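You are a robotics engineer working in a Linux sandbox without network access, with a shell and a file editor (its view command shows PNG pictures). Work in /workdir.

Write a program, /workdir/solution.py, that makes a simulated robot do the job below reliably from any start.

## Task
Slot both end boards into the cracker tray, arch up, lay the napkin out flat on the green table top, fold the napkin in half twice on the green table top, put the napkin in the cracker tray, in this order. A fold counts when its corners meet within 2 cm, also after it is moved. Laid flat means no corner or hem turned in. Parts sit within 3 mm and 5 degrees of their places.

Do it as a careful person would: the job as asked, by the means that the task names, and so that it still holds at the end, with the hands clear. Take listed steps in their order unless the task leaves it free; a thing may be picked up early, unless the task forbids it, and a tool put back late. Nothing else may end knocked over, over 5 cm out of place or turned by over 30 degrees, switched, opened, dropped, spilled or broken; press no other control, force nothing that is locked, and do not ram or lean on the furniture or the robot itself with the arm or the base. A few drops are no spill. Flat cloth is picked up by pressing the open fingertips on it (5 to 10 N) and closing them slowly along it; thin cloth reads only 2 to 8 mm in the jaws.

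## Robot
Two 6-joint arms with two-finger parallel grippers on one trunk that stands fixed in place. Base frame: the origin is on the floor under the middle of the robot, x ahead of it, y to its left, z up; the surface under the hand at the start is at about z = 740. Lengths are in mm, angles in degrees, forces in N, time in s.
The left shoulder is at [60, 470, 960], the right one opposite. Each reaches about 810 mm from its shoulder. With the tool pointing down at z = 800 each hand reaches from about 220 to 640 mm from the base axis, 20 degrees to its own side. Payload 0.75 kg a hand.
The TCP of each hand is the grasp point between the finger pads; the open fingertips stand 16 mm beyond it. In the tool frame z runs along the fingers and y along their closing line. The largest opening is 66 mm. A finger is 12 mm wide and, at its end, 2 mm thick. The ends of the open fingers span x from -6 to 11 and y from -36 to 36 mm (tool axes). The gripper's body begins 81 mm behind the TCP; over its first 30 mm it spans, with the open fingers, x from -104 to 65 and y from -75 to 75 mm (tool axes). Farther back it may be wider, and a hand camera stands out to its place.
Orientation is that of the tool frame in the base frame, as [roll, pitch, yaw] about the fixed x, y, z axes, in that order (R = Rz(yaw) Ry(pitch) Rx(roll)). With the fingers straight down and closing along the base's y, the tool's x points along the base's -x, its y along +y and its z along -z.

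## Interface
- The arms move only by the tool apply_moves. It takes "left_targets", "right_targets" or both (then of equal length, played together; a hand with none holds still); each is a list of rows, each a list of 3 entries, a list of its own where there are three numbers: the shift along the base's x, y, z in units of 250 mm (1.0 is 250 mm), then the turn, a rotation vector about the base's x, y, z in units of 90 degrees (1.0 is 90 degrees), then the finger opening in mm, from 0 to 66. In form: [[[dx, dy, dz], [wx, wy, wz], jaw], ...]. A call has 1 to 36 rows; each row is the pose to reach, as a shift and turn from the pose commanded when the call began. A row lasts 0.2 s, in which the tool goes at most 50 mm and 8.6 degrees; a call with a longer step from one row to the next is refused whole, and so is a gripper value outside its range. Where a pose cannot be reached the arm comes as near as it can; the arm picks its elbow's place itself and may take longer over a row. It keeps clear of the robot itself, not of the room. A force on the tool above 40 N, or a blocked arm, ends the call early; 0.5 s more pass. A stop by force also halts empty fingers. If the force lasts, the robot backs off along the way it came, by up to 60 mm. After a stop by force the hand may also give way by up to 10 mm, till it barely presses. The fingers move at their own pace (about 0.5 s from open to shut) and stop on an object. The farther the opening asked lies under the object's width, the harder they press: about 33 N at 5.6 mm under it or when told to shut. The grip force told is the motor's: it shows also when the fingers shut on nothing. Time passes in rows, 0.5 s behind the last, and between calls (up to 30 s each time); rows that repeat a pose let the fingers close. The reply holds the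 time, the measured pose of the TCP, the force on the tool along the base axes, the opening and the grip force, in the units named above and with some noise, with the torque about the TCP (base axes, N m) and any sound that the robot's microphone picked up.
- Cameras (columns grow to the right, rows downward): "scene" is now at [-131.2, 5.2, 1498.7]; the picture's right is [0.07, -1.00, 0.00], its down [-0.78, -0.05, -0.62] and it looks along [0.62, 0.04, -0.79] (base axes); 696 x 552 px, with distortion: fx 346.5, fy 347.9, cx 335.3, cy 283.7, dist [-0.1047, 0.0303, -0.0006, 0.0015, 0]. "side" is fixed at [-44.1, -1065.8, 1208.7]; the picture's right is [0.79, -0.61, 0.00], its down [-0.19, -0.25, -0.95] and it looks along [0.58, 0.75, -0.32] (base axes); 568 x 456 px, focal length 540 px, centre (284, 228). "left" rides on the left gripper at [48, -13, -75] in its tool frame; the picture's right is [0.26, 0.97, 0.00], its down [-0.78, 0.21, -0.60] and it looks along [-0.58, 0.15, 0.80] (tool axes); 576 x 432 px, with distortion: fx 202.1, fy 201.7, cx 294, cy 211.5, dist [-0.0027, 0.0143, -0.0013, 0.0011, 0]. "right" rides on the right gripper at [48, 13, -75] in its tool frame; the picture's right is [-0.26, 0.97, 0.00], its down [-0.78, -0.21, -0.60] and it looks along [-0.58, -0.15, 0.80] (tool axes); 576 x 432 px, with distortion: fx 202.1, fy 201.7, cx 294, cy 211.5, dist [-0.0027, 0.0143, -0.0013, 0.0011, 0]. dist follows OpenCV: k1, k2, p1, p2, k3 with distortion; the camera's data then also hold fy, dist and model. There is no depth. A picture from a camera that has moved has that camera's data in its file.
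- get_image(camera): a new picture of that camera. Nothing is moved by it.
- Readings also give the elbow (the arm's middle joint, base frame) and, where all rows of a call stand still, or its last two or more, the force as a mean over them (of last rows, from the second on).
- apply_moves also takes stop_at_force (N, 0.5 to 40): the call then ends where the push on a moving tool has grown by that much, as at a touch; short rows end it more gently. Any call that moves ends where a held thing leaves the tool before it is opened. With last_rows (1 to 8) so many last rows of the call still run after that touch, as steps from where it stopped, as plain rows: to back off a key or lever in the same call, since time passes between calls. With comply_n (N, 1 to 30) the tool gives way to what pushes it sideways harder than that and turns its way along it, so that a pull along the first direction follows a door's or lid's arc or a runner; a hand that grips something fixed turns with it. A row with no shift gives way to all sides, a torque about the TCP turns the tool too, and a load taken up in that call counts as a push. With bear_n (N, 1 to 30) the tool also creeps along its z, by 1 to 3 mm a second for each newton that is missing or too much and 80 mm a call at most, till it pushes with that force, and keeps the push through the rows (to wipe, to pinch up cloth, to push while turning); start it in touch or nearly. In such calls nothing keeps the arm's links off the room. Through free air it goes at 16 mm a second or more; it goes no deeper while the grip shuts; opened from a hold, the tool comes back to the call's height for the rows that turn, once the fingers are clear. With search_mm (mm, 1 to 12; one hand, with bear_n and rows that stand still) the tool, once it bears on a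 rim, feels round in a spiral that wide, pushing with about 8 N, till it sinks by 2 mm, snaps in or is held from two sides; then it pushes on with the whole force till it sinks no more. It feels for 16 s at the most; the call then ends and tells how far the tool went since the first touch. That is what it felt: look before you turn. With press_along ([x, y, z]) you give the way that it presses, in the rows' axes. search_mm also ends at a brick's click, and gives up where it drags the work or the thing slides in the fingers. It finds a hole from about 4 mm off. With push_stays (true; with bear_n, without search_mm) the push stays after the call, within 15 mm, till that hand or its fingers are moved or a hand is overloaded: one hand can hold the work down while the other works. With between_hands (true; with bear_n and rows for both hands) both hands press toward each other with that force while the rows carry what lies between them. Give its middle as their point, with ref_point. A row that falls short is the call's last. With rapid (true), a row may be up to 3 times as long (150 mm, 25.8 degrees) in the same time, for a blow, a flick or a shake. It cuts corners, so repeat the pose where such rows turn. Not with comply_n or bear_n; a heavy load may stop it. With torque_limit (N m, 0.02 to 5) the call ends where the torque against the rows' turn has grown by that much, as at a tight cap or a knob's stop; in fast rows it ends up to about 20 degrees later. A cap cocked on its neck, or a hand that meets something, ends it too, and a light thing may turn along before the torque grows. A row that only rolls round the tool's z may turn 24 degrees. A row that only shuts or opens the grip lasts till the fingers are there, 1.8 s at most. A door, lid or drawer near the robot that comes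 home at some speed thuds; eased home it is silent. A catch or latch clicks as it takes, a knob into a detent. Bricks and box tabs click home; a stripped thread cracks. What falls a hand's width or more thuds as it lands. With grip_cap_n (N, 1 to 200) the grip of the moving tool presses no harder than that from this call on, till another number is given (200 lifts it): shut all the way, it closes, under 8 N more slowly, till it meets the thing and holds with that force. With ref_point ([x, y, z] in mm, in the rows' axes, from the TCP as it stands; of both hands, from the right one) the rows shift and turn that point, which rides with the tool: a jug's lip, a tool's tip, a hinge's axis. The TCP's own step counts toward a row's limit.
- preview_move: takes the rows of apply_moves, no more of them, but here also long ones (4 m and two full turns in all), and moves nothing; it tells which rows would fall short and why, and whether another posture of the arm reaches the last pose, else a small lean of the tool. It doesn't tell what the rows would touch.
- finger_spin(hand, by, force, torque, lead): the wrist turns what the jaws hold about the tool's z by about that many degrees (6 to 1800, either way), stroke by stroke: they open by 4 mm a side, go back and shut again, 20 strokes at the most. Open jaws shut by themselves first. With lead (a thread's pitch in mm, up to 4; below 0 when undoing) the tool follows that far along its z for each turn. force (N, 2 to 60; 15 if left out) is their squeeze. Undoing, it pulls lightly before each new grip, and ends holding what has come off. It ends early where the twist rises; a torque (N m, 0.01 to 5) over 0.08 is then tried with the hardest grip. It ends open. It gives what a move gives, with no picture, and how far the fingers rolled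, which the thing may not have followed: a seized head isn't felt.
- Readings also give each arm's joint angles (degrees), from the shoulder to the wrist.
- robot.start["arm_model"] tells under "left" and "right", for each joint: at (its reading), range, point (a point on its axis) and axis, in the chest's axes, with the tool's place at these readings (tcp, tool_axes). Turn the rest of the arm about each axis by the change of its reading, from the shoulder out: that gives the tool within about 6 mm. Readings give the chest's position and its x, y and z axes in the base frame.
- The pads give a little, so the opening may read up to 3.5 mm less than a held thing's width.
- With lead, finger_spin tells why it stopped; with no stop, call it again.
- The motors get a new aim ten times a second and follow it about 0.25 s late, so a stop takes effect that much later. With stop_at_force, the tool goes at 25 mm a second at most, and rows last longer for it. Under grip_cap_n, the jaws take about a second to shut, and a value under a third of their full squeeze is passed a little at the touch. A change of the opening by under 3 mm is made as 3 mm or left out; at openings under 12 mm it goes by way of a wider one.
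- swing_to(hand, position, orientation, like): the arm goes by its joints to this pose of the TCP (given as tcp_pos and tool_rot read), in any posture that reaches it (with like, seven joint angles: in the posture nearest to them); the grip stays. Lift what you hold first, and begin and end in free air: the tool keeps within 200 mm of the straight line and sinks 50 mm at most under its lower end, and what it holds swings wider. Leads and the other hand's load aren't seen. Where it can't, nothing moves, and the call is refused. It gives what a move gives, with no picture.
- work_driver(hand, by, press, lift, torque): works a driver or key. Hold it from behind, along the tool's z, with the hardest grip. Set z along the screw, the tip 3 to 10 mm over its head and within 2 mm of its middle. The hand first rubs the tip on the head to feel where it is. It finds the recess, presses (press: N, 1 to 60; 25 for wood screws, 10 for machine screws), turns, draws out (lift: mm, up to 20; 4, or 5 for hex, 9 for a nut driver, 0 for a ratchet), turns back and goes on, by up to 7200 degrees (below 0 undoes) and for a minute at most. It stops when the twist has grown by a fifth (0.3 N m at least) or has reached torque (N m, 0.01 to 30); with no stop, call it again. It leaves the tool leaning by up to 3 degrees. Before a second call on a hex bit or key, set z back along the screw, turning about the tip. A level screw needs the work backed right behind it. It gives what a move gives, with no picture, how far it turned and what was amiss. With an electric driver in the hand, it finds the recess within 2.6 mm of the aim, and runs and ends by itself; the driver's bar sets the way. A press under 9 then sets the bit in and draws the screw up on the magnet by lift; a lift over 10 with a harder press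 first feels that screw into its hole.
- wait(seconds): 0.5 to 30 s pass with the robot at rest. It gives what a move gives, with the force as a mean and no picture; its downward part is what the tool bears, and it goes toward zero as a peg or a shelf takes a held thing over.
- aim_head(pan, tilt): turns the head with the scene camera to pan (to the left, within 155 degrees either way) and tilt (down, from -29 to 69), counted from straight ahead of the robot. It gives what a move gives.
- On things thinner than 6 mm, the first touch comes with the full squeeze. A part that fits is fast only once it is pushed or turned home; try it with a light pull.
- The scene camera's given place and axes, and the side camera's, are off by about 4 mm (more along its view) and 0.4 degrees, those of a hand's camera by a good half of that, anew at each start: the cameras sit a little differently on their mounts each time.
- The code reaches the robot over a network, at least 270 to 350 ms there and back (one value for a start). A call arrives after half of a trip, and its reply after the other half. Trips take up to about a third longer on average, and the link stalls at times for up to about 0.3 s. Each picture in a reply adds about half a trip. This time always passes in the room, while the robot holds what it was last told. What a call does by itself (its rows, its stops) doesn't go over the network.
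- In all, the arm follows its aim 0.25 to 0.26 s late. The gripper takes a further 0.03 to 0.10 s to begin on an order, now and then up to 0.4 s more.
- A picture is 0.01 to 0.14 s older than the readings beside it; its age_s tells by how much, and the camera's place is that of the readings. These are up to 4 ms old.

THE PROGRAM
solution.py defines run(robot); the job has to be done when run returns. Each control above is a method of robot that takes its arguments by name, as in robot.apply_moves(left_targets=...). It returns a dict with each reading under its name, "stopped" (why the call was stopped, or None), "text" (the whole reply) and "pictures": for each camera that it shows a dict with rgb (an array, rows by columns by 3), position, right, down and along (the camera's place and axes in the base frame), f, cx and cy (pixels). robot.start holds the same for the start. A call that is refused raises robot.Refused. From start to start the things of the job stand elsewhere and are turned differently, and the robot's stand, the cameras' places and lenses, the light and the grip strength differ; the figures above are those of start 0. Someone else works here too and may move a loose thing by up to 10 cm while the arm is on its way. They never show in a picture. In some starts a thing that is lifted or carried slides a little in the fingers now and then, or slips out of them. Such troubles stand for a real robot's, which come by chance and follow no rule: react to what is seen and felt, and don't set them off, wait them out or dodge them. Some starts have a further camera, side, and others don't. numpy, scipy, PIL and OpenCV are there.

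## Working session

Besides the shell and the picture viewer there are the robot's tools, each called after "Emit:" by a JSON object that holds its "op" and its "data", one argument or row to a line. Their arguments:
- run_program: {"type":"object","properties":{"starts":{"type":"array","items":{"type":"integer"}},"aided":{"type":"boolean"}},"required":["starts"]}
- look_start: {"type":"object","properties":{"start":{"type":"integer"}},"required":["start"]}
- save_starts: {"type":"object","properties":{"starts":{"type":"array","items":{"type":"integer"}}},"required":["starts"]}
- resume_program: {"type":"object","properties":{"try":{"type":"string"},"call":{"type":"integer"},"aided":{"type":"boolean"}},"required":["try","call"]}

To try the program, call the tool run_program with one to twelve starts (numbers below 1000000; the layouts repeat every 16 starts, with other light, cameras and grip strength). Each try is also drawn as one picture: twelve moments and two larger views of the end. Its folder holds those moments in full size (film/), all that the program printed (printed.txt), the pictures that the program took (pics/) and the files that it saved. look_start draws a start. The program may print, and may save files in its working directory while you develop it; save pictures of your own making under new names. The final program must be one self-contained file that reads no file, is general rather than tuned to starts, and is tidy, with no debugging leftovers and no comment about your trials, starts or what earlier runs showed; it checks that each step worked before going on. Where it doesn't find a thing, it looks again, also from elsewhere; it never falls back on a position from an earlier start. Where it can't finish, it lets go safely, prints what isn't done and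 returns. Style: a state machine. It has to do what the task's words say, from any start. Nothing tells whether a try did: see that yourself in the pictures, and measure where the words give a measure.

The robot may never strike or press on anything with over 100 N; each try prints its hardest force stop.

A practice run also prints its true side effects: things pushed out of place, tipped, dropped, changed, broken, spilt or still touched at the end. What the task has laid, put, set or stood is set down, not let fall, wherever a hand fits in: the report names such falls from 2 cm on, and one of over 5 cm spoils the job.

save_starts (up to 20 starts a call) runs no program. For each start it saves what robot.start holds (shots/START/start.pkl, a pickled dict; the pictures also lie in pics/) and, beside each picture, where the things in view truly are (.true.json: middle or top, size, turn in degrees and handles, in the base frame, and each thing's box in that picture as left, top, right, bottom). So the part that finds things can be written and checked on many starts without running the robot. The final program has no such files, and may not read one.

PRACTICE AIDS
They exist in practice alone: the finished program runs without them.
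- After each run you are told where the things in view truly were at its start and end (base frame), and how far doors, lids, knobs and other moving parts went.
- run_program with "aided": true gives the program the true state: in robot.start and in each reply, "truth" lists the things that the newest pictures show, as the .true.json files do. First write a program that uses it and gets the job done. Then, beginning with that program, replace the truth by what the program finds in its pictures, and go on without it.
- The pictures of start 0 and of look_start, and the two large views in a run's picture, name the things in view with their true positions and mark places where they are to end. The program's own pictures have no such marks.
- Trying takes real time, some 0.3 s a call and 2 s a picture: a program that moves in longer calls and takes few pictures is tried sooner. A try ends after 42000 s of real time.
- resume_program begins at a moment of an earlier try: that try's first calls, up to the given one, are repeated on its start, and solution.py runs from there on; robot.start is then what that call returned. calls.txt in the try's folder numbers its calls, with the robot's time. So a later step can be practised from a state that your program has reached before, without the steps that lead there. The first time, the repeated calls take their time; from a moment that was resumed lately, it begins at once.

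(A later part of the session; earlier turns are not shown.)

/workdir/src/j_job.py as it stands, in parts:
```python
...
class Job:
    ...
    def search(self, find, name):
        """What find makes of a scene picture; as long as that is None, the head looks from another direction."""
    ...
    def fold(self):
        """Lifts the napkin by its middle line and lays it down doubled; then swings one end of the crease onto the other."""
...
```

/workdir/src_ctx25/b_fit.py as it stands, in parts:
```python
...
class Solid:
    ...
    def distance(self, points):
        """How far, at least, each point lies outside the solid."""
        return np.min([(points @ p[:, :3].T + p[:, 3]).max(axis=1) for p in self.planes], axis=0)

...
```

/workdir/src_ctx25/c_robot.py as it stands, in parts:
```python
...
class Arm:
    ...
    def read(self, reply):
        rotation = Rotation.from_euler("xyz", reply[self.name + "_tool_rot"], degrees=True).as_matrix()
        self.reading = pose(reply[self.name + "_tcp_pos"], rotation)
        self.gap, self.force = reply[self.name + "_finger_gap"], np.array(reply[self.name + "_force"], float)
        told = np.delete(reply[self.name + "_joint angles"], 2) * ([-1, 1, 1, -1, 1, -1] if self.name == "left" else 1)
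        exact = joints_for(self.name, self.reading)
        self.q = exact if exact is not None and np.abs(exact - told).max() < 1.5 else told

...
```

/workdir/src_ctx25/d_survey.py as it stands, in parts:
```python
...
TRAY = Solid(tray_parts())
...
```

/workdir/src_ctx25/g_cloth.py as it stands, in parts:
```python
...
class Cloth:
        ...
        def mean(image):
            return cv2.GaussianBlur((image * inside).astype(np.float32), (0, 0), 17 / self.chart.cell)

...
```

Emit:
{"op": "run_program", "data": {
  "starts": [96,97,98,99,100,101,102,103,104,105,106,107],
  "aided": true
}}

```text
start 96: the program ran to its end; ended at 818 s after 327 calls; force stops 0; side effects: none; picture: runs/094_start96/film.png
truly, at the start (base frame, mm): cracker tray middle [418.0, -350.0, 761.0], turned -8.0 degrees; end board middle [612.0, -293.0, 775.0], turned -100.0 degrees; end board middle [655.0, -301.0, 775.0], turned -100.0 degrees; napkin middle [425.0, 376.0, 759.0], its own corners [[376.0, 390.0, 740.0], [350.0, 308.0, 741.0], [526.0, 376.0, 741.0], [437.0, 501.0, 741.0]], 28% lying open; green table top top [595.0, 40.0, 740.0], turned -90.0 degrees; cracker tray top [418.0, -350.0, 748.0], turned -8.0 degrees; pineapple pulp bundle middle [365.0, -740.0, 763.0], turned -90.0 degrees; small saucer middle [365.0, -740.0, 748.0], turned -90.0 degrees; juice glass middle [345.0, -855.0, 765.0], turned -90.0 degrees; wooden piston middle [400.0, -635.0, 763.0], turned -90.0 degrees; perforated sleeve middle [535.0, -665.0, 775.0], turned -90.0 degrees; juice pan middle [519.0, -815.0, 753.0], turned -90.0 degrees
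truly, at the end (base frame, mm): cracker tray middle [413.0, -355.0, 761.0], turned -10.0 degrees; end board middle [392.0, -469.0, 777.0], turned -10.0 degrees; end board middle [433.0, -241.0, 777.0], turned -10.0 degrees; napkin middle [425.0, -368.0, 753.0], its own corners [[362.0, -265.0, 749.0], [361.0, -266.0, 749.0], [372.0, -266.0, 751.0], [359.0, -282.0, 751.0]], 25% lying open; green table top top [595.0, 40.0, 740.0], turned -90.0 degrees; cracker tray top [413.0, -355.0, 748.0], turned -10.0 degrees; wooden piston middle [400.0, -635.0, 763.0], turned -90.0 degrees; pineapple pulp bundle middle [365.0, -740.0, 763.0], turned -90.0 degrees; small saucer middle [365.0, -740.0, 748.0], turned -90.0 degrees; perforated sleeve middle [535.0, -665.0, 775.0], turned -90.0 degrees
orient; fetch board; seat board; fetch board; seat board; spread; drag; spread; hang; spread; turn; spread; shove; draw back; spread; turn; spread; fold; check fold; aim; check fold; aim; check fold; gather; check fold; stow; inspect; tidy; spread; retrieve; set down; spread; peel; spread; drag; spread; hang; spread; shove; draw back; spread; fold; check fold; aim; check fold; aim; check fold; gather; check fold; stow; inspect; tidy; 
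bbdhtitFaagTy => 4  d [ 3  9  9 11 13 17] r!pdhiFaagTy => 4  d [ 1 10 11 16 17 21]  4 ) top 40 open 0.25 d [ 1 10 11 16 17 21]
calls 327 sim 818 real 1735

start 97: the program ran to its end; ended at 1475 s after 560 calls; force stops 0; side effects: none; picture: runs/094_start97/film.png
truly, at the start (base frame, mm): cracker tray middle [449.0, -191.0, 761.0], turned -166.0 degrees; end board middle [701.0, -272.0, 775.0], turned -118.0 degrees; end board middle [740.0, -292.0, 775.0], turned -118.0 degrees; napkin middle [422.0, 371.0, 758.0], its own corners [[381.0, 409.0, 741.0], [324.0, 338.0, 741.0], [523.0, 323.0, 741.0], [490.0, 479.0, 741.0]], 28% lying open; green table top top [645.0, 40.0, 740.0], turned -90.0 degrees; cracker tray top [449.0, -191.0, 748.0], turned -166.0 degrees; pineapple pulp bundle middle [415.0, -740.0, 763.0], turned -90.0 degrees; small saucer middle [415.0, -740.0, 748.0], turned -90.0 degrees; juice glass middle [395.0, -855.0, 765.0], turned -90.0 degrees; wooden piston middle [450.0, -635.0, 763.0], turned -90.0 degrees; perforated sleeve middle [585.0, -665.0, 775.0], turned -90.0 degrees; juice pan middle [569.0, -815.0, 753.0], turned -90.0 degrees
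truly, at the end (base frame, mm): cracker tray middle [448.0, -190.0, 761.0], turned -167.0 degrees; end board middle [422.0, -77.0, 777.0], turned -167.0 degrees; end board middle [475.0, -303.0, 777.0], turned 13.0 degrees; napkin middle [408.0, 164.0, 735.0], its own corners [[524.0, 350.0, 741.0], [554.0, 13.0, 746.0], [288.0, -23.0, 697.0], [293.0, 312.0, 669.0]], 78% lying open; green table top top [645.0, 40.0, 740.0], turned -90.0 degrees; cracker tray top [448.0, -190.0, 748.0], turned -167.0 degrees; wooden piston middle [450.0, -635.0, 763.0], turned -90.0 degrees; pineapple pulp bundle middle [415.0, -740.0, 763.0], turned -90.0 degrees; small saucer middle [415.0, -740.0, 748.0], turned -90.0 degrees
orient; fetch board; seat board; fetch board; seat board; setback: Setback('the board did not go into its slot')
count boards; seat board; spread; drag; spread; hang; draw back; drag; spread; hang; draw back; spread; shove; draw back; spread; shove; draw back; spread; hang; draw back; spread; shove; draw back; spread; shove; draw back; spread; hang; draw back; spread; shove; draw back; spread; shove; draw back; spread; hang; draw back; spread; shove; draw back; spread; shove; draw back; spread; hang; draw back; spread; shove; draw back; spread; shove; draw back; spread; hang; draw back; spread; shove; draw back; spread; shove; draw back; spread; hang; draw back; spread; shove; draw back; spread; shove; draw back; spread; hang; draw back; spread; shove; draw back; spread; shove; give up; 
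bb?dhdhiihiihiihiihiihiihiihiig => 1 5 273 336 338 404 444]  1  9 open 0.78 d [245 273 336 338 404 444]
calls 560 sim 1475 real 2327

start 98: the program ran to its end; ended at 1301 s after 524 calls; force stops 0; side effects: none; picture: runs/094_start98/film.png
truly, at the start (base frame, mm): cracker tray middle [420.0, -344.0, 761.0], turned 176.0 degrees; end board middle [635.0, -310.0, 775.0], turned -120.0 degrees; end board middle [673.0, -332.0, 775.0], turned -120.0 degrees; napkin middle [454.0, 333.0, 758.0], its own corners [[426.0, 385.0, 741.0], [341.0, 343.0, 741.0], [533.0, 252.0, 741.0], [528.0, 413.0, 743.0]], 29% lying open; green table top top [595.0, 40.0, 740.0], turned -90.0 degrees; cracker tray top [420.0, -344.0, 748.0], turned 176.0 degrees; pineapple pulp bundle middle [365.0, -740.0, 763.0], turned -90.0 degrees; small saucer middle [365.0, -740.0, 748.0], turned -90.0 degrees; juice glass middle [345.0, -855.0, 765.0], turned -90.0 degrees; wooden piston middle [400.0, -635.0, 763.0], turned -90.0 degrees; perforated sleeve middle [535.0, -665.0, 775.0], turned -90.0 degrees; juice pan middle [519.0, -815.0, 753.0], turned -90.0 degrees; leaflet middle [723.0, 115.0, 873.0], turned -78.0 degrees; press frame middle [472.0, -1040.0, 858.0], turned -90.0 degrees
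truly, at the end (base frame, mm): cracker tray middle [418.0, -352.0, 761.0], turned 173.0 degrees; end board middle [403.0, -466.0, 777.0], turned -7.0 degrees; end board middle [431.0, -236.0, 777.0], turned -7.0 degrees; napkin middle [419.0, -360.0, 754.0], its own corners [[330.0, -290.0, 756.0], [337.0, -290.0, 754.0], [333.0, -290.0, 757.0], [333.0, -303.0, 759.0]], 25% lying open; green table top top [595.0, 40.0, 740.0], turned -90.0 degrees; cracker tray top [418.0, -352.0, 748.0], turned 173.0 degrees; wooden piston middle [400.0, -635.0, 763.0], turned -90.0 degrees; pineapple pulp bundle middle [365.0, -740.0, 763.0], turned -90.0 degrees; small saucer middle [365.0, -740.0, 748.0], turned -90.0 degrees; perforated sleeve middle [535.0, -665.0, 775.0], turned -90.0 degrees
orient; fetch board; seat board; fetch board; seat board; spread; drag; spread; hang; spread; hang; spread; shove; draw back; spread; shove; draw back; spread; smooth; spread; fold; check fold; aim; check fold; aim; check fold; gather; check fold; stow; inspect; tidy; spread; retrieve; set down; spread; peel; spread; drag; spread; hang; spread; peel; spread; drag; spread; hang; spread; hang; spread; hang; spread; turn; spread; shove; draw back; spread; smooth; spread; fold; check fold; aim; check fold; aim; check fold; gather; check fold; stow; inspect; tidy; 
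bbdhhiimFaagTy => 4  d [ 2  3  5 20 23 24] r!pdhpdhhhtimFaagTy => 4  d [ 3  5  7 13 14 14]  4 ) top 35 open 0.25 d [ 3  5  7 13 14 14]
calls 524 sim 1301 real 2911

start 99: the program ran to its end; ended at 1035 s after 431 calls; force stops 0; side effects: none; picture: runs/094_start99/film.png
truly, at the start (base frame, mm): cracker tray middle [424.0, -257.0, 761.0], turned -95.0 degrees; end board middle [646.0, -157.0, 775.0], turned -86.0 degrees; end board middle [690.0, -154.0, 775.0], turned -86.0 degrees; napkin middle [503.0, 404.0, 756.0], its own corners [[455.0, 439.0, 740.0], [428.0, 331.0, 741.0], [617.0, 362.0, 741.0], [581.0, 530.0, 741.0]], 32% lying open; green table top top [595.0, 90.0, 740.0], turned -90.0 degrees; cracker tray top [424.0, -257.0, 748.0], turned -95.0 degrees; pineapple pulp bundle middle [365.0, -690.0, 763.0], turned -90.0 degrees; small saucer middle [365.0, -690.0, 748.0], turned -90.0 degrees; juice glass middle [345.0, -805.0, 765.0], turned -90.0 degrees; wooden piston middle [400.0, -585.0, 763.0], turned -90.0 degrees; perforated sleeve middle [535.0, -615.0, 775.0], turned -90.0 degrees; juice pan middle [519.0, -765.0, 753.0], turned -90.0 degrees; press frame middle [472.0, -990.0, 858.0], turned -90.0 degrees
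truly, at the end (base frame, mm): cracker tray middle [424.0, -255.0, 761.0], turned -95.0 degrees; end board middle [308.0, -245.0, 777.0], turned -95.0 degrees; end board middle [539.0, -264.0, 777.0], turned -95.0 degrees; napkin middle [439.0, -268.0, 753.0], its own corners [[381.0, -170.0, 755.0], [375.0, -170.0, 752.0], [374.0, -169.0, 750.0], [372.0, -180.0, 752.0]], 24% lying open; green table top top [595.0, 90.0, 740.0], turned -90.0 degrees; cracker tray top [424.0, -255.0, 748.0], turned -95.0 degrees; wooden piston middle [400.0, -585.0, 763.0], turned -90.0 degrees; pineapple pulp bundle middle [365.0, -690.0, 763.0], turned -90.0 degrees; small saucer middle [365.0, -690.0, 748.0], turned -90.0 degrees; perforated sleeve middle [535.0, -615.0, 775.0], turned -90.0 degrees; juice glass middle [345.0, -805.0, 765.0], turned -90.0 degrees
orient; fetch board; seat board; setback: Setback('the board did not go into its slot')
count boards; seat board; fetch board; seat board; spread; drag; spread; hang; spread; turn; spread; shove; draw back; spread; fold; check fold; aim; check fold; gather; check fold; stow; inspect; tidy; spread; retrieve; set down; spread; peel; spread; drag; spread; hang; spread; hang; spread; hang; setback: Setback('the fingers did not get hold of the napkin')
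set down; spread; hang; spread; turn; spread; shove; draw back; spread; fold; check fold; aim; check fold; aim; check fold; gather; check fold; stow; inspect; tidy; 
b?bdhtiFagTy => 4  d [ 4 10 11 16 20 21] r!pdhhh!htiFaagTy => 4  d [ 2  7  9 10 11 14]  4 ) top 44 open 0.24 d [ 2  7  9 10 11 14]
calls 431 sim 1035 real 2308

start 100: the program ran to its end; ended at 1349 s after 535 calls; force stops 0; side effects: none; picture: runs/094_start100/film.png
truly, at the start (base frame, mm): cracker tray middle [351.0, -256.0, 761.0], turned -86.0 degrees; end board middle [565.0, -134.0, 775.0], turned -111.0 degrees; end board middle [606.0, -149.0, 775.0], turned -111.0 degrees; napkin middle [397.0, 352.0, 759.0], its own corners [[378.0, 427.0, 741.0], [302.0, 354.0, 741.0], [480.0, 277.0, 741.0], [510.0, 408.0, 741.0]], 26% lying open; green table top top [545.0, 90.0, 740.0], turned -90.0 degrees; cracker tray top [351.0, -256.0, 748.0], turned -86.0 degrees; pineapple pulp bundle middle [315.0, -690.0, 763.0], turned -90.0 degrees; small saucer middle [315.0, -690.0, 748.0], turned -90.0 degrees; perforated sleeve middle [485.0, -615.0, 775.0], turned -90.0 degrees; wooden piston middle [350.0, -585.0, 763.0], turned -90.0 degrees; juice glass middle [295.0, -805.0, 765.0], turned -90.0 degrees; juice pan middle [469.0, -765.0, 753.0], turned -90.0 degrees; press frame middle [422.0, -990.0, 858.0], turned -90.0 degrees
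truly, at the end (base frame, mm): cracker tray middle [344.0, -259.0, 761.0], turned -87.0 degrees; end board middle [228.0, -265.0, 777.0], turned -87.0 degrees; end board middle [460.0, -251.0, 777.0], turned -87.0 degrees; napkin middle [341.0, -283.0, 755.0], its own corners [[421.0, -201.0, 762.0], [376.0, -189.0, 768.0], [419.0, -192.0, 751.0], [417.0, -205.0, 760.0]], 25% lying open; green table top top [545.0, 90.0, 740.0], turned -90.0 degrees; cracker tray top [344.0, -259.0, 748.0], turned -87.0 degrees; wooden piston middle [350.0, -585.0, 763.0], turned -90.0 degrees; pineapple pulp bundle middle [315.0, -690.0, 763.0], turned -90.0 degrees; small saucer middle [315.0, -690.0, 748.0], turned -90.0 degrees; perforated sleeve middle [485.0, -615.0, 775.0], turned -90.0 degrees; juice glass middle [295.0, -805.0, 765.0], turned -90.0 degrees
orient; fetch board; seat board; fetch board; seat board; spread; drag; spread; hang; spread; turn; spread; shove; draw back; spread; fold; check fold; aim; check fold; aim; check fold; gather; check fold; stow; inspect; tidy; spread; retrieve; set down; spread; peel; spread; drag; spread; hang; spread; hang; spread; hang; spread; hang; spread; drag; spread; drag; spread; hang; spread; hang; spread; hang; spread; hang; spread; drag; spread; drag; spread; hang; spread; shove; draw back; spread; shove; draw back; spread; smooth; spread; fold; check fold; aim; check fold; aim; check fold; gather; check fold; stow; inspect; tidy; 
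bbdhtiFaagTy => 4  d [ 4  6  7 20 24 24] r!pdhhhhddhhhhddhiimFaagTy => 4  d [ 6 14 16 45 46 47]  4 ) top 45 open 0.25 d [ 6 14 16 45 46 47]
calls 535 sim 1349 real 3207

start 101: the program ran to its end; ended at 1271 s after 517 calls; force stops 0; side effects: none; picture: runs/094_start101/film.png
truly, at the start (base frame, mm): cracker tray middle [412.0, -325.0, 761.0], turned -97.0 degrees; end board middle [634.0, -233.0, 775.0], turned -101.0 degrees; end board middle [677.0, -242.0, 775.0], turned -101.0 degrees; napkin middle [461.0, 363.0, 758.0], its own corners [[439.0, 423.0, 741.0], [358.0, 369.0, 744.0], [551.0, 301.0, 741.0], [537.0, 446.0, 741.0]], 24% lying open; green table top top [595.0, 40.0, 740.0], turned -90.0 degrees; cracker tray top [412.0, -325.0, 748.0], turned -97.0 degrees; pineapple pulp bundle middle [365.0, -740.0, 763.0], turned -90.0 degrees; small saucer middle [365.0, -740.0, 748.0], turned -90.0 degrees; wooden piston middle [400.0, -635.0, 763.0], turned -90.0 degrees; juice glass middle [345.0, -855.0, 765.0], turned -90.0 degrees; perforated sleeve middle [535.0, -665.0, 775.0], turned -90.0 degrees; juice pan middle [519.0, -815.0, 753.0], turned -90.0 degrees; press frame middle [472.0, -1040.0, 858.0], turned -90.0 degrees
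truly, at the end (base frame, mm): cracker tray middle [419.0, -322.0, 761.0], turned -96.0 degrees; end board middle [304.0, -309.0, 777.0], turned -96.0 degrees; end board middle [534.0, -334.0, 777.0], turned -96.0 degrees; napkin middle [433.0, -336.0, 753.0], its own corners [[358.0, -249.0, 749.0], [361.0, -252.0, 749.0], [369.0, -248.0, 769.0], [372.0, -245.0, 757.0]], 24% lying open; green table top top [595.0, 40.0, 740.0], turned -90.0 degrees; cracker tray top [419.0, -322.0, 748.0], turned -96.0 degrees; wooden piston middle [400.0, -635.0, 763.0], turned -90.0 degrees; pineapple pulp bundle middle [365.0, -740.0, 763.0], turned -90.0 degrees; small saucer middle [365.0, -740.0, 748.0], turned -90.0 degrees; perforated sleeve middle [535.0, -665.0, 775.0], turned -90.0 degrees
orient; fetch board; seat board; fetch board; seat board; setback: Setback('the board did not go into its slot')
count boards; seat board; spread; drag; spread; hang; spread; turn; spread; shove; draw back; spread; fold; check fold; aim; check fold; aim; check fold; gather; check fold; stow; inspect; tidy; spread; retrieve; set down; spread; peel; spread; drag; spread; hang; spread; peel; spread; drag; spread; hang; spread; peel; spread; drag; spread; hang; spread; hang; spread; hang; spread; shove; draw back; spread; smooth; spread; fold; check fold; aim; check fold; gather; check fold; stow; inspect; tidy; 
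bb?dhtiFaagTy => 4  d [ 1 11 11 18 19 23] r!pdhpdhpdhhhimFagTy => 4  d [ 4 13 15 17 22 23]  4 ) top 41 open 0.24 d [ 4 13 15 17 22 23]
calls 517 sim 1270 real 2974

start 102: the program ran to its end; ended at 1725 s after 644 calls; force stops 0; side effects: none; picture: runs/094_start102/film.png
truly, at the start (base frame, mm): cracker tray middle [352.0, -332.0, 761.0], turned -84.0 degrees; end board middle [595.0, -253.0, 775.0], turned -81.0 degrees; end board middle [638.0, -246.0, 775.0], turned -81.0 degrees; napkin middle [344.0, 309.0, 760.0], its own corners [[311.0, 363.0, 741.0], [246.0, 282.0, 742.0], [453.0, 275.0, 741.0], [368.0, 401.0, 743.0]], 25% lying open; green table top top [545.0, 90.0, 740.0], turned -90.0 degrees; cracker tray top [352.0, -332.0, 748.0], turned -84.0 degrees; board rack middle [616.0, -250.0, 749.0], turned -81.0 degrees; leaflet middle [694.0, 172.0, 873.0], turned -100.0 degrees
truly, at the end (base frame, mm): cracker tray middle [343.0, -328.0, 761.0], turned -86.0 degrees; end board middle [228.0, -337.0, 777.0], turned -86.0 degrees; end board middle [459.0, -320.0, 777.0], turned -86.0 degrees; napkin middle [333.0, -336.0, 753.0], its own corners [[399.0, -239.0, 749.0], [376.0, -271.0, 753.0], [401.0, -249.0, 764.0], [398.0, -245.0, 750.0]], 25% lying open; green table top top [545.0, 90.0, 740.0], turned -90.0 degrees; cracker tray top [343.0, -328.0, 748.0], turned -86.0 degrees; wooden piston middle [350.0, -585.0, 763.0], turned -90.0 degrees; pineapple pulp bundle middle [315.0, -690.0, 763.0], turned -90.0 degrees; small saucer middle [315.0, -690.0, 748.0], turned -90.0 degrees; perforated sleeve middle [485.0, -615.0, 775.0], turned -90.0 degrees; juice glass middle [295.0, -805.0, 765.0], turned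 -90.0 degrees
orient; fetch board; seat board; setback: Setback('the right arm did not arrive')
count boards; find board; seat board; fetch board; seat board; spread; drag; spread; hang; spread; hang; spread; turn; spread; shove; draw back; spread; shove; draw back; spread; fold; check fold; aim; check fold; gather; check fold; stow; inspect; tidy; spread; retrieve; set down; spread; peel; spread; drag; spread; hang; spread; hang; spread; hang; spread; hang; setback: Setback('the hands fell short with the napkin')
set down; spread; drag; spread; drag; spread; hang; spread; hang; spread; hang; spread; hang; spread; shove; draw back; spread; turn; spread; shove; draw back; spread; fold; check fold; aim; check fold; The napkin does not lie neatly folded; laying it out again.
spread; peel; spread; drag; spread; hang; spread; hang; spread; shove; draw back; spread; fold; check fold; aim; check fold; gather; check fold; stow; inspect; tidy; 
b?fbdhhtiiFagTy => 4  d [ 2  5  5  7 10 12] r!pdhhhh!ddhhhhitiFapdhhiFagTy => 4  d [ 6 15 18 34 35 40]  4 ) top 32 open 0.25 d [ 6 15 18 34 35 40]
calls 644 sim 1724 real 3741

start 103: the program ran to its end; ended at 1264 s after 507 calls; force stops 0; side effects: none; picture: runs/094_start103/film.png
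truly, at the start (base frame, mm): cracker tray middle [462.0, -347.0, 761.0], turned 92.0 degrees; end board middle [663.0, -233.0, 775.0], turned -81.0 degrees; end board middle [706.0, -226.0, 775.0], turned -81.0 degrees; napkin middle [449.0, 323.0, 758.0], its own corners [[412.0, 355.0, 741.0], [344.0, 309.0, 742.0], [527.0, 256.0, 741.0], [544.0, 413.0, 741.0]], 28% lying open; green table top top [645.0, 40.0, 740.0], turned -90.0 degrees; cracker tray top [462.0, -347.0, 748.0], turned 92.0 degrees; pineapple pulp bundle middle [415.0, -740.0, 763.0], turned -90.0 degrees; small saucer middle [415.0, -740.0, 748.0], turned -90.0 degrees; juice glass middle [395.0, -855.0, 765.0], turned -90.0 degrees; wooden piston middle [450.0, -635.0, 763.0], turned -90.0 degrees; perforated sleeve middle [585.0, -665.0, 775.0], turned -90.0 degrees; juice pan middle [569.0, -815.0, 753.0], turned -90.0 degrees
truly, at the end (base frame, mm): cracker tray middle [467.0, -345.0, 761.0], turned 93.0 degrees; end board middle [350.0, -351.0, 777.0], turned -87.0 degrees; end board middle [582.0, -337.0, 777.0], turned -87.0 degrees; napkin middle [485.0, -360.0, 754.0], its own corners [[397.0, -274.0, 752.0], [404.0, -286.0, 751.0], [395.0, -296.0, 753.0], [398.0, -276.0, 750.0]], 24% lying open; green table top top [645.0, 40.0, 740.0], turned -90.0 degrees; cracker tray top [467.0, -345.0, 748.0], turned 93.0 degrees; wooden piston middle [450.0, -635.0, 763.0], turned -90.0 degrees; pineapple pulp bundle middle [415.0, -740.0, 763.0], turned -90.0 degrees; small saucer middle [415.0, -740.0, 748.0], turned -90.0 degrees
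orient; fetch board; seat board; fetch board; seat board; setback: Setback('the board did not go into its slot')
count boards; seat board; spread; drag; spread; hang; spread; hang; spread; shove; draw back; spread; turn; spread; shove; draw back; spread; smooth; spread; shove; draw back; spread; smooth; spread; fold; check fold; aim; check fold; aim; check fold; gather; check fold; stow; inspect; tidy; spread; retrieve; set down; spread; peel; spread; drag; spread; hang; spread; hang; spread; hang; spread; hang; spread; shove; draw back; spread; turn; spread; shove; draw back; spread; fold; check fold; aim; check fold; aim; check fold; gather; check fold; stow; inspect; tidy; 
bb?dhhitimimFaagTy => 4  d [ 3  9 10 12 13 15] r!pdhhhhitiFaagTy => 4  d [ 3 12 14 14 20 22]  4 ) top 38 open 0.24 d [ 3 12 14 14 20 22]
calls 507 sim 1264 real 2606

start 104: the program ran to its end; ended at 1371 s after 528 calls; force stops 0; side effects: none; picture: runs/094_start104/film.png
truly, at the start (base frame, mm): cracker tray middle [374.0, -252.0, 761.0], turned -87.0 degrees; end board middle [619.0, -223.0, 775.0], turned -91.0 degrees; end board middle [663.0, -223.0, 775.0], turned -91.0 degrees; napkin middle [383.0, 425.0, 758.0], its own corners [[342.0, 457.0, 741.0], [292.0, 379.0, 748.0], [485.0, 420.0, 741.0], [444.0, 556.0, 741.0]], 27% lying open; green table top top [545.0, 90.0, 740.0], turned -90.0 degrees; cracker tray top [374.0, -252.0, 748.0], turned -87.0 degrees; pineapple pulp bundle middle [315.0, -690.0, 763.0], turned -90.0 degrees; small saucer middle [315.0, -690.0, 748.0], turned -90.0 degrees; juice glass middle [295.0, -805.0, 765.0], turned -90.0 degrees; wooden piston middle [350.0, -585.0, 763.0], turned -90.0 degrees; perforated sleeve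 middle [485.0, -615.0, 775.0], turned -90.0 degrees; leaflet middle [739.0, 182.0, 873.0], turned -85.0 degrees; juice pan middle [469.0, -765.0, 753.0], turned -90.0 degrees; press frame middle [422.0, -990.0, 858.0], turned -90.0 degrees
truly, at the end (base frame, mm): cracker tray middle [371.0, -249.0, 761.0], turned -88.0 degrees; end board middle [256.0, -254.0, 777.0], turned -88.0 degrees; end board middle [488.0, -245.0, 777.0], turned -88.0 degrees; napkin middle [362.0, -269.0, 754.0], its own corners [[432.0, -172.0, 749.0], [433.0, -184.0, 750.0], [421.0, -171.0, 758.0], [428.0, -173.0, 749.0]], 23% lying open; green table top top [545.0, 90.0, 740.0], turned -90.0 degrees; cracker tray top [371.0, -249.0, 748.0], turned -88.0 degrees; wooden piston middle [350.0, -585.0, 763.0], turned -90.0 degrees; pineapple pulp bundle middle [315.0, -690.0, 763.0], turned -90.0 degrees; small saucer middle [315.0, -690.0, 748.0], turned -90.0 degrees; perforated sleeve middle [485.0, -615.0, 775.0], turned -90.0 degrees; juice glass middle [295.0, -805.0, 765.0], turned -90.0 degrees
orient; fetch board; seat board; fetch board; seat board; spread; drag; spread; hang; spread; turn; spread; shove; draw back; spread; fold; check fold; aim; check fold; aim; check fold; gather; check fold; stow; inspect; tidy; spread; retrieve; set down; spread; peel; spread; drag; spread; hang; spread; hang; setback: Setback('the hands fell short with the napkin')
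set down; spread; hang; spread; hang; spread; drag; spread; drag; spread; hang; spread; shove; draw back; spread; shove; draw back; spread; hang; setback: Setback('the hands fell short with the napkin')
set down; spread; hang; spread; hang; spread; shove; draw back; spread; smooth; spread; fold; check fold; aim; check fold; aim; check fold; gather; check fold; stow; inspect; tidy; 
bbdhtiFaagTy => 4  d [ 2  9 10 10 11 13] r!pdhh!hhddhiih!hhimFaagTy => 4  d [ 4 12 12 12 14 19]  4 ) top 48 open 0.23 d [ 4 12 12 12 14 19]
calls 528 sim 1371 real 2943

start 105: the program ran to its end; ended at 937 s after 371 calls; force stops 0; side effects: none; picture: runs/094_start105/film.png
truly, at the start (base frame, mm): cracker tray middle [362.0, -301.0, 761.0], turned -89.0 degrees; end board middle [583.0, -216.0, 775.0], turned -77.0 degrees; end board middle [626.0, -206.0, 775.0], turned -77.0 degrees; napkin middle [403.0, 327.0, 756.0], its own corners [[345.0, 357.0, 740.0], [303.0, 263.0, 741.0], [500.0, 318.0, 741.0], [441.0, 462.0, 741.0]], 33% lying open; green table top top [545.0, 40.0, 740.0], turned -90.0 degrees; cracker tray top [362.0, -301.0, 748.0], turned -89.0 degrees; pineapple pulp bundle middle [315.0, -740.0, 763.0], turned -90.0 degrees; small saucer middle [315.0, -740.0, 748.0], turned -90.0 degrees; wooden piston middle [350.0, -635.0, 763.0], turned -90.0 degrees; juice glass middle [295.0, -855.0, 765.0], turned -90.0 degrees; perforated sleeve middle [485.0, -665.0, 775.0], turned -90.0 degrees; juice pan middle [469.0, -815.0, 753.0], turned -90.0 degrees; press frame middle [422.0, -1040.0, 858.0], turned -90.0 degrees
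truly, at the end (base frame, mm): cracker tray middle [358.0, -304.0, 761.0], turned -89.0 degrees; end board middle [242.0, -305.0, 777.0], turned -89.0 degrees; end board middle [474.0, -300.0, 777.0], turned -89.0 degrees; napkin middle [335.0, -320.0, 755.0], its own corners [[401.0, -230.0, 755.0], [401.0, -230.0, 753.0], [399.0, -231.0, 755.0], [343.0, -264.0, 753.0]], 22% lying open; green table top top [545.0, 40.0, 740.0], turned -90.0 degrees; cracker tray top [358.0, -304.0, 748.0], turned -89.0 degrees; wooden piston middle [350.0, -635.0, 763.0], turned -90.0 degrees; pineapple pulp bundle middle [315.0, -740.0, 763.0], turned -90.0 degrees; perforated sleeve middle [485.0, -665.0, 775.0], turned -90.0 degrees; small saucer middle [315.0, -740.0, 748.0], turned -90.0 degrees
orient; fetch board; seat board; fetch board; seat board; spread; drag; spread; hang; spread; turn; spread; shove; draw back; spread; fold; check fold; aim; check fold; aim; check fold; gather; check fold; stow; inspect; tidy; spread; retrieve; setback: Setback('the napkin slipped from the fingers')
set down; spread; retrieve; set down; spread; peel; spread; drag; spread; hang; spread; hang; spread; hang; spread; shove; draw back; spread; fold; check fold; aim; check fold; aim; check fold; gather; check fold; stow; inspect; tidy; 
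bbdhtiFaagTy => 4  d [10 13 17 17 26 28] r!r!pdhhhiFaagTy => 4  d [ 2  2  3 65 67 67]  4 ) top 38 open 0.22 d [ 2  2  3 65 67 67]
calls 371 sim 936 real 2088

start 106: the program ran to its end; ended at 1464 s after 554 calls; force stops 0; side effects: none; picture: runs/094_start106/film.png
truly, at the start (base frame, mm): cracker tray middle [358.0, -330.0, 761.0], turned -94.0 degrees; end board middle [549.0, -142.0, 775.0], turned -101.0 degrees; end board middle [592.0, -151.0, 775.0], turned -101.0 degrees; napkin middle [368.0, 307.0, 759.0], its own corners [[337.0, 347.0, 741.0], [260.0, 296.0, 741.0], [458.0, 227.0, 741.0], [481.0, 399.0, 762.0]], 30% lying open; green table top top [545.0, 40.0, 740.0], turned -90.0 degrees; cracker tray top [358.0, -330.0, 748.0], turned -94.0 degrees; pineapple pulp bundle middle [315.0, -740.0, 763.0], turned -90.0 degrees; small saucer middle [315.0, -740.0, 748.0], turned -90.0 degrees; wooden piston middle [350.0, -635.0, 763.0], turned -90.0 degrees; perforated sleeve middle [485.0, -665.0, 775.0], turned -90.0 degrees; juice glass middle [295.0, -855.0, 765.0], turned -90.0 degrees; juice pan middle [469.0, -815.0, 753.0], turned -90.0 degrees; leaflet middle [734.0, 78.0, 873.0], turned -91.0 degrees; press frame middle [422.0, -1040.0, 858.0], turned -90.0 degrees
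truly, at the end (base frame, mm): cracker tray middle [361.0, -331.0, 761.0], turned -93.0 degrees; end board middle [245.0, -324.0, 777.0], turned -93.0 degrees; end board middle [476.0, -336.0, 777.0], turned -93.0 degrees; napkin middle [371.0, -342.0, 753.0], its own corners [[299.0, -251.0, 751.0], [299.0, -245.0, 750.0], [304.0, -243.0, 749.0], [289.0, -280.0, 757.0]], 26% lying open; green table top top [545.0, 40.0, 740.0], turned -90.0 degrees; cracker tray top [361.0, -331.0, 748.0], turned -93.0 degrees; wooden piston middle [350.0, -635.0, 763.0], turned -90.0 degrees; pineapple pulp bundle middle [315.0, -740.0, 763.0], turned -90.0 degrees; perforated sleeve middle [485.0, -665.0, 775.0], turned -90.0 degrees; small saucer middle [315.0, -740.0, 748.0], turned -90.0 degrees
orient; fetch board; seat board; fetch board; seat board; spread; drag; spread; hang; spread; turn; spread; shove; draw back; spread; fold; check fold; aim; check fold; aim; check fold; gather; check fold; stow; inspect; tidy; spread; retrieve; set down; spread; peel; spread; drag; spread; hang; spread; hang; spread; hang; spread; hang; spread; drag; spread; drag; spread; hang; spread; hang; spread; hang; spread; hang; spread; shove; draw back; spread; hang; spread; hang; setback: Setback('the napkin cannot be lifted')
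set down; spread; drag; spread; drag; spread; turn; spread; shove; draw back; spread; smooth; spread; fold; check fold; aim; check fold; aim; check fold; gather; check fold; stow; inspect; tidy; 
bbdhtiFaagTy => 4  d [ 2 13 14 26 27 28] r!pdhhhhddhhhhihh!ddtimFaagTy => 4  d [ 5  6 10 31 37 41]  4 ) top 33 open 0.26 d [ 5  6 10 31 37 41]
calls 554 sim 1464 real 3262

start 107: the program ran to its end; ended at 1041 s after 423 calls; force stops 0; side effects: none; picture: runs/094_start107/film.png
truly, at the start (base frame, mm): cracker tray middle [400.0, -270.0, 761.0], turned -93.0 degrees; end board middle [621.0, -233.0, 775.0], turned -120.0 degrees; end board middle [659.0, -255.0, 775.0], turned -120.0 degrees; napkin middle [452.0, 397.0, 756.0], its own corners [[399.0, 450.0, 740.0], [340.0, 369.0, 744.0], [544.0, 354.0, 741.0], [484.0, 511.0, 741.0]], 33% lying open; green table top top [595.0, 90.0, 740.0], turned -90.0 degrees; cracker tray top [400.0, -270.0, 748.0], turned -93.0 degrees; pineapple pulp bundle middle [365.0, -690.0, 763.0], turned -90.0 degrees; small saucer middle [365.0, -690.0, 748.0], turned -90.0 degrees; juice glass middle [345.0, -805.0, 765.0], turned -90.0 degrees; wooden piston middle [400.0, -585.0, 763.0], turned -90.0 degrees; perforated sleeve middle [535.0, -615.0, 775.0], turned -90.0 degrees; juice pan middle [519.0, -765.0, 753.0], turned -90.0 degrees; press frame middle [472.0, -990.0, 858.0], turned -90.0 degrees
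truly, at the end (base frame, mm): cracker tray middle [409.0, -268.0, 761.0], turned -92.0 degrees; end board middle [293.0, -264.0, 777.0], turned -92.0 degrees; end board middle [524.0, -270.0, 777.0], turned -92.0 degrees; napkin middle [422.0, -270.0, 753.0], its own corners [[375.0, -169.0, 763.0], [365.0, -171.0, 753.0], [363.0, -166.0, 749.0], [379.0, -240.0, 756.0]], 25% lying open; green table top top [595.0, 90.0, 740.0], turned -90.0 degrees; cracker tray top [409.0, -268.0, 748.0], turned -92.0 degrees; wooden piston middle [400.0, -585.0, 763.0], turned -90.0 degrees; pineapple pulp bundle middle [365.0, -690.0, 763.0], turned -90.0 degrees; small saucer middle [365.0, -690.0, 748.0], turned -90.0 degrees; perforated sleeve middle [535.0, -615.0, 775.0], turned -90.0 degrees; juice glass middle [345.0, -805.0, 765.0], turned -90.0 degrees
orient; fetch board; seat board; fetch board; seat board; spread; drag; spread; hang; spread; turn; spread; shove; draw back; spread; fold; check fold; aim; check fold; aim; check fold; gather; check fold; stow; inspect; tidy; spread; retrieve; set down; spread; peel; spread; drag; spread; hang; setback: Setback('there is no room to lay the napkin out')
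set down; spread; peel; spread; drag; spread; hang; spread; hang; spread; turn; spread; shove; draw back; spread; smooth; spread; fold; check fold; aim; check fold; aim; check fold; gather; check fold; stow; inspect; tidy; 
bbdhtiFaagTy => 4  d [ 4  8 10 20 24 27] r!pdh!pdhhtimFaagTy => 4  d [ 7 14 19 70 71 76]  4 ) top 35 open 0.25 d [ 7 14 19 70 71 76]
calls 423 sim 1041 real 2263
```

```bash
cd /workdir
grep -n "===== fold" -A45 runs/094_start107/dev.txt | grep -v "bear\|cloth" | cut -c1-210 | head -48
```

```text
87:[119 t262 r377] ===== fold
88-[119 t262 r377] lay end [310. 122.] line 90 travel [-1.  0.] run 225
89-[119 t262 r377] take l [438. 211.] yaw -91 lean 5 r [434. -99.] yaw -91 lean 0
92-[124 t276 r399] pinch l tip [447. 206. 741.] F [-3.  2. 13.] gap 2.0 fl -0.1 r tip [441. -94. 741.] F [-5. -3. 13.] gap 2.3 fl 0.1 (602,238,1) (299,232,1) (293,-115,1) (595,-109,1) top 19 open 0.89 d [302 30
93-[125 t277 r404] follow l tip [447. 206. 758.] F [-0. -0. -2.] gap 2.0 fl -0.1 r tip [442. -93. 757.] F [-0.  0. -4.] gap 2.3 fl 0.1 (602,238,1) (298,232,1) (295,-116,1) (595,-109,1) top 36 open 0.88 d [300 3
94-[126 t281 r417] follow l tip [534. 278. 907.] F [-6.  3. -2.] gap 2.0 fl -0.1 r tip [532. -32. 905.] F [-2. -2.  2.] gap 2.3 fl 0.1 (543,302,13) (542,295,10) (556,-22,13) (562,-40,20) top 184 open 0.11 d [  
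95-[127 t284 r430] follow l tip [310. 275. 744.] F [2. 1. 2.] gap 2.0 fl -0.1 r tip [310. -31. 747.] F [ 4.  6. -4.] gap 2.3 fl 0.1 (466,304,2) (464,298,1) (467,-49,4) (469,-42,4) top 24 open 0.49 d [  6   7 34
96-[129 t288 r440] released (466,304,2) (464,298,1) (468,-49,4) (469,-42,4) top 20 open 0.49 d [  6   7 340 346 347 353]
97-[132 t308 r502] follow l tip [321. -32. 762.] F [-2.  4.  1.] gap 2.0 fl -0.1 (460,-59,1) (476,-32,3) (468,-49,2) (469,-43,3) top 37 open 0.27 d [ 6 13 13 18 19 31]
98-[134 t311 r510] released (460,-59,1) (476,-32,3) (468,-49,2) (469,-43,3) top 22 open 0.27 d [ 6 13 13 18 19 31]
99-[134 t311 r510] ===== check_fold
100-[136 t316 r515] VIEW (460,-59,1) (476,-32,3) (468,-49,2) (469,-43,3) top 22 open 0.27 d [ 6 13 13 18 19 31] stowed False near 242.0
102-[136 t316 r515] ===== aim
103-[136 t316 r515] twist l [387.  33.] yaw 30 lean 0 l [387.  33.] yaw 155 lean 0
106-[143 t336 r579] twisted (473,113,1) (443,131,3) (464,121,2) (458,122,3) top 26 open 0.26 d [ 6 12 17 18 23 35]
107-[143 t336 r579] ===== check_fold
108-[145 t341 r583] VIEW (473,113,1) (443,131,3) (464,121,2) (458,122,3) top 26 open 0.26 d [ 6 12 17 18 23 35] stowed False near 242.0
110-[145 t341 r583] ===== aim
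111-[145 t341 r583] twist l [379.  38.] yaw 30 lean 0 l [379.  38.] yaw 69 lean 0
114-[152 t357 r621] twisted (414,153,1) (380,150,3) (403,154,2) (397,151,3) top 26 open 0.27 d [ 7 11 17 17 23 34]
115-[152 t357 r621] ===== check_fold
116-[154 t363 r626] VIEW (414,153,1) (380,150,3) (403,154,2) (397,151,3) top 26 open 0.27 d [ 7 11 17 17 23 34] stowed False near 242.0
118-[154 t363 r626] ===== gather
119-[154 t363 r626] gather r [368. -38.] yaw -166 lean 18 askew l [400. 134.] yaw 80 lean 10
120-[156 t369 r631] sight [393.7 149.3] spread 37 (414,153,1) (380,150,3) (403,154,2) (397,151,3) top 26 open 0.27 d [ 7 11 17 17 23 34]
123-[163 t378 r654] straddled miss [0.7 2. ] (414,155,1) (380,152,3) (403,156,2) (397,153,3) top 25 open 0.27 d [ 7 11 17 17 23 34]
124-[164 t382 r666]   stopped: stopped in row 7 (left hand): the held thing left the tool; the commanded pose is now the measured one
127-[168 t386 r686] sight [392.  152.7] spread 19 (403,158,10) (387,155,10) (398,158,3) (397,156,5) top 22 open 0.26 d [ 3  8  9 11 13 16]
129-[171 t390 r699] straddled miss [ 0.1 -0.5] (403,158,10) (387,156,10) (398,158,3) (397,156,5) top 22 open 0.26 d [ 3  8  9 11 13 16]
132-[176 t398 r729] sight [391.  152.9] spread 19 (402,158,11) (387,156,12) (397,159,5) (396,157,7) top 22 open 0.26 d [ 3  7  8 10 13 15]
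--
321:[349 t852 r1884] ===== fold
322-[349 t852 r1884] keep failed Can't pickle <class '<run_path>.Haul'>: import of module '<run_path>' failed
323-[349 t852 r1884] lay end [310. 122.] line 90 travel [-1.  0.] run 225
324-[349 t852 r1884] take l [443. 209.] yaw -92 lean 5 r [ 434. -100.] yaw -92 lean 0
327-[354 t869 r1911] pinch l tip [452. 205. 741.] F [-2.  1. 13.] gap 2.9 fl -0.4 r tip [441. -94. 740.] F [-3. -2. 13.] gap 2.3 fl -0.3 (607,232,4) (593,-113,3) (293,-111,5) (309,233,1) top 18 open 0.89 d [298
328-[355 t870 r1915] follow l tip [453. 204. 759.] F [ 1. -1. -4.] gap 2.3 fl -0.4 r tip [443. -92. 760.] F [-0.  0. -3.] gap 2.3 fl -0.3 (605,232,5) (593,-113,2) (299,-112,5) (309,231,1) top 37 open 0.88 d [29
329-[356 t874 r1924] follow l tip [534. 279. 908.] F [-7.  3. -0.] gap 2.3 fl -0.4 r tip [535. -34. 905.] F [1. 2. 2.] gap 2.3 fl -0.3 (556,300,15) (560,-40,16) (534,-46,16) (550,289,20) top 185 open 0.09 d [ 1
330-[357 t878 r1934] follow l tip [309. 275. 744.] F [1. 0. 1.] gap 2.3 fl -0.4 r tip [310. -31. 746.] F [ 4.  6. -2.] gap 2.3 fl -0.3 (464,301,11) (469,-42,7) (467,-47,1) (461,296,6) top 22 open 0.49 d [  8   
331-[359 t881 r1942] released (464,301,11) (469,-42,6) (467,-47,1) (461,296,7) top 21 open 0.49 d [  7   7 338 343 343 348]
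332-[362 t901 r1995] follow l tip [323. -32. 764.] F [-0.  1.  1.] gap 2.3 fl -0.4 (466,-50,2) (468,-45,2) (467,-46,1) (443,17,4) top 40 open 0.26 d [ 2  4  5 67 67 71]
333-[364 t904 r2000] released (466,-49,2) (468,-45,2) (467,-46,1) (443,18,4) top 22 open 0.26 d [ 2  3  4 68 68 71]
334-[364 t904 r2000] ===== check_fold
335-[364 t904 r2000] keep failed Can't pickle <class '<run_path>.Haul'>: import of module '<run_path>' failed
336-[366 t909 r2004] VIEW (466,-49,2) (468,-45,2) (467,-46,1) (443,18,4) top 22 open 0.26 d [ 2  3  4 68 68 71] stowed False near 242.0
338-[366 t909 r2004] ===== aim
339-[366 t909 r2004] keep failed Can't pickle <class '<run_path>.Haul'>: import of module '<run_path>' failed
340-[366 t909 r2004] twist l [386.  35.] yaw 30 lean 0 l [386.  35.] yaw 155 lean 0
```

```bash
cd /workdir/dev && cat > g1.py <<'EOF'
# per fold: stage table. usage g1.py 094
import re,sys,glob,numpy as np
from scipy import spatial
def corners(l):
    m=re.findall(r'\((-?\d+),(-?\d+),(-?\d+)\)',l); return np.array(m,float) if len(m)==4 else None
def folds(run):
    for d in sorted(glob.glob(f'/workdir/runs/{run}*_start*'),key=lambda d:(d[:17],int(d.split('start')[1]))):
        Ls=open(d+'/dev.txt').read().split('\n'); idx=[i for i,l in enumerate(Ls) if '===== fold' in l]
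        for n,i in enumerate(idx):
            j=next((k for k in range(i+1,len(Ls)) if '===== spread' in Ls[k]),len(Ls))
            yield d,n,Ls,i,j
if __name__=='__main__':
  for d,n,Ls,i,j in folds(sys.argv[1]):
    seg=Ls[i:j]; rel=[l for l in seg if '] released' in l]
    if len(rel)<2: continue
    mx=lambda C:spatial.distance.pdist(C).max()
    flat=corners([l for l in Ls[:i] if 'VIEW' in l][-1]); A,B=corners(rel[0]),corners(rel[1])
    st=np.argsort(A[:,1]); S,M=st[:2],st[2:]   # static, moving
    # top layer after fold 1 = the near or far hem? far hem lands first (bottom)
    far=flat[:,0]>flat[:,0].mean(); sb,stp=(S if far[S[0]] else S[::-1]); mb,mt=(M if far[M[0]] else M[::-1])
    f=lambda v:'(%3d,%3d,%2d)'%tuple(v)
    out='%s.%d c%s f1 S %s M %s | swing rel. to static bottom: T%s in%s out%s =%2.0f |'%(d.split('start')[1].rjust(3),n,seg[0].split()[0][1:].ljust(3),f(A[stp]-A[sb]),f(A[mt]-A[mb]),f(B[stp]-B[sb]),f(B[mt]-B[sb]),f(B[mb]-B[sb]),mx(B))
    for l in seg:
        C=corners(l)
        if C is None: continue
        if 'twisted' in l: out+=' a%.0f'%mx(C)
        if '] sight' in l: out+=' [%s]%.0f'%(re.search(r'spread (\d+)',l).group(1),mx(C))
        if '] released' in l and l not in rel[:2]: out+=' TRAY%.0f'%mx(C)
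    print(out)
EOF
python3 g1.py 094
```

```text
 96.0 c124 f1 S ( -7,  5, 0) M ( -4,  1, 0) | swing rel. to static bottom: T( -7,  4,-1) in(  3, 15, 6) out(-11,  0, 1) =21 | a24 a25 [3]25 TRAY17 [3]17
 96.1 c253 f1 S ( -1, -2, 0) M ( -3, -3,-1) | swing rel. to static bottom: T( -1, -2,-1) in(  5, 17, 1) out( -7, -6, 0) =26 | a38 a36 [37]36 [16]19 TRAY21 [4]21
 98.0 c157 f1 S ( -3, -3,-1) M ( -3, -7,-1) | swing rel. to static bottom: T( -3, -3,-1) in( -1, 14, 3) out( -9, -9,-1) =25 | a37 a47 [47]47 [40]38 [7]25 TRAY30 [34]30 [4]24
 98.1 c410 f1 S ( -5, -4, 0) M ( -2, -8,-1) | swing rel. to static bottom: T( -5, -2, 0) in(  4, 21, 2) out( -9, -9, 2) =33 | a33 a42 [15]42 TRAY46 [48]46 [40]40 [37]35 [35]33 [29]24 [8]14
 99.0 c135 f1 S ( -6,-11,-1) M ( 18,-11, 0) | swing rel. to static bottom: T( -6,-12,-1) in(  8, 24, 2) out( -4,  2, 1) =39 | a54 [54]54 [31]30 [28]26 [17]16 [12]11 TRAY21 [2]21
 99.1 c348 f1 S (  1, -3,-9) M ( -5, -1, 0) | swing rel. to static bottom: T( -1, -1,-4) in(  7, 18,-3) out( -7, -7, 0) =29 | a36 a37 [39]37 [19]17 [12]11 TRAY14 [2]14
100.0 c123 f1 S ( -2, -2,-1) M ( -1, -5, 0) | swing rel. to static bottom: T( -2, -2,-1) in(  5, 13, 2) out(-11,-13, 0) =31 | a35 a38 [40]38 [22]20 [14]13 TRAY24 [5]24
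100.1 c472 f1 S ( 15,-19,-16) M ( -2, -3,-1) | swing rel. to static bottom: T(  1, -6,-10) in(  1, 12, 4) out( -6,-11, 2) =24 | a28 a31 [14]31 TRAY47 [3]47
101.0 c130 f1 S (-15, -8,-2) M ( -3, -7, 0) | swing rel. to static bottom: T(-11, -7, 0) in(  3, 13, 6) out(-10,-13, 2) =29 | a45 a47 [50]47 [29]28 [25]24 [22]24 [13]20 TRAY23 [5]23
101.1 c427 f1 S ( -7,  4, 0) M ( -2,  8,-1) | swing rel. to static bottom: T( -5,  6, 0) in(  7, 12,16) out( -6,  7, 6) =21 | a23 [28]23 [17]15 TRAY17 [20]17 [24]25 [15]23
102.0 c173 f1 S (  2, 12, 0) M ( -5, 10, 0) | swing rel. to static bottom: T(  2, 12, 0) in( 19, 17, 1) out(  7, 18, 1) =26 | a24 [27]24 [12]10 TRAY12 [18]12
102.1 c471 f1 S ( -3, -8, 0) M ( -4, -5,-1) | swing rel. to static bottom: T( -3, -6, 0) in(  8, 23, 2) out( -6,-14, 4) =40 | a42
102.2 c569 f1 S ( -1, -4, 0) M ( -5,  0,-1) | swing rel. to static bottom: T( -1, -2, 0) in(-10, 39, 4) out( -5, -6, 6) =45 | a45 [12]45 TRAY44 [24]44 [49]40 [12]40
103.0 c205 f1 S ( -3,  7,-2) M ( -2,  4,-3) | swing rel. to static bottom: T( -2,  7, 0) in( 17, 18, 2) out( -2, 10, 2) =25 | a34 a31 [33]31 [20]17 [13]11 TRAY15 [2]15
103.1 c432 f1 S ( -1,  0,-1) M (  1,  4,-8) | swing rel. to static bottom: T(  2,  2, 0) in( 10,  4, 6) out( -3,  2, 1) =14 | a20 a20 [20]20 [2]15 TRAY22 [5]22
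104.0 c121 f1 S ( -4, -2,-1) M ( -6, -2,-1) | swing rel. to static bottom: T( -3, -1,-1) in(  3, 12, 1) out( -5, -5, 1) =19 | a20 a19 [22]19 [10]8 TRAY13 [3]13
104.1 c454 f1 S ( -7, -1, 0) M ( 12,  8,-16) | swing rel. to static bottom: T( -6, -1, 0) in(  6, 17,11) out(-10,  4, 1) =24 | a37 a37 [37]37 [2]14 TRAY19 [17]19
105.0 c117 f1 S ( -4, -7,-1) M ( 23,-11, 0) | swing rel. to static bottom: T( -4, -7,-1) in(  8,  1, 0) out(-11,-26,-1) =33 | a37 a38 [39]38 [24]22 [12]18 TRAY28 [15]28
105.1 c308 f1 S ( -5,  4,-1) M ( -3,  6, 0) | swing rel. to static bottom: T( -4,  4,-1) in(  6, 13,-1) out(-30, 65,-1) =72 | a72 a72 [16]72 TRAY67 [15]67
106.0 c114 f1 S ( -4, -3,-1) M ( -2, -3, 0) | swing rel. to static bottom: T( -4, -3,-1) in(  9, 26, 1) out( -3, -4, 1) =32 | a34 a38 [40]38 [33]34 [34]32 [4]22 TRAY28 [5]28
106.1 c491 f1 S ( -8, -2, 0) M ( -2, -4,-9) | swing rel. to static bottom: T( -7, -1, 0) in(  5, 24, 9) out(  3,  3, 0) =29 | a32 a47 [7]47 TRAY41 [8]41
107.0 c119 f1 S ( -1, -7, 0) M ( -2, -6,-1) | swing rel. to static bottom: T( -1, -6,-1) in(  7, 11, 0) out( -9,-16,-2) =31 | a35 a34 [37]34 [19]16 [19]15 [9]17 TRAY27 [3]27
107.1 c349 f1 S ( -2, -5,-5) M ( -3, -5,-4) | swing rel. to static bottom: T( -1, -1,-1) in(-25, 63, 2) out( -2, -4, 0) =71 | a68 a70 [7]70 TRAY75 [21]75 [5]76
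```

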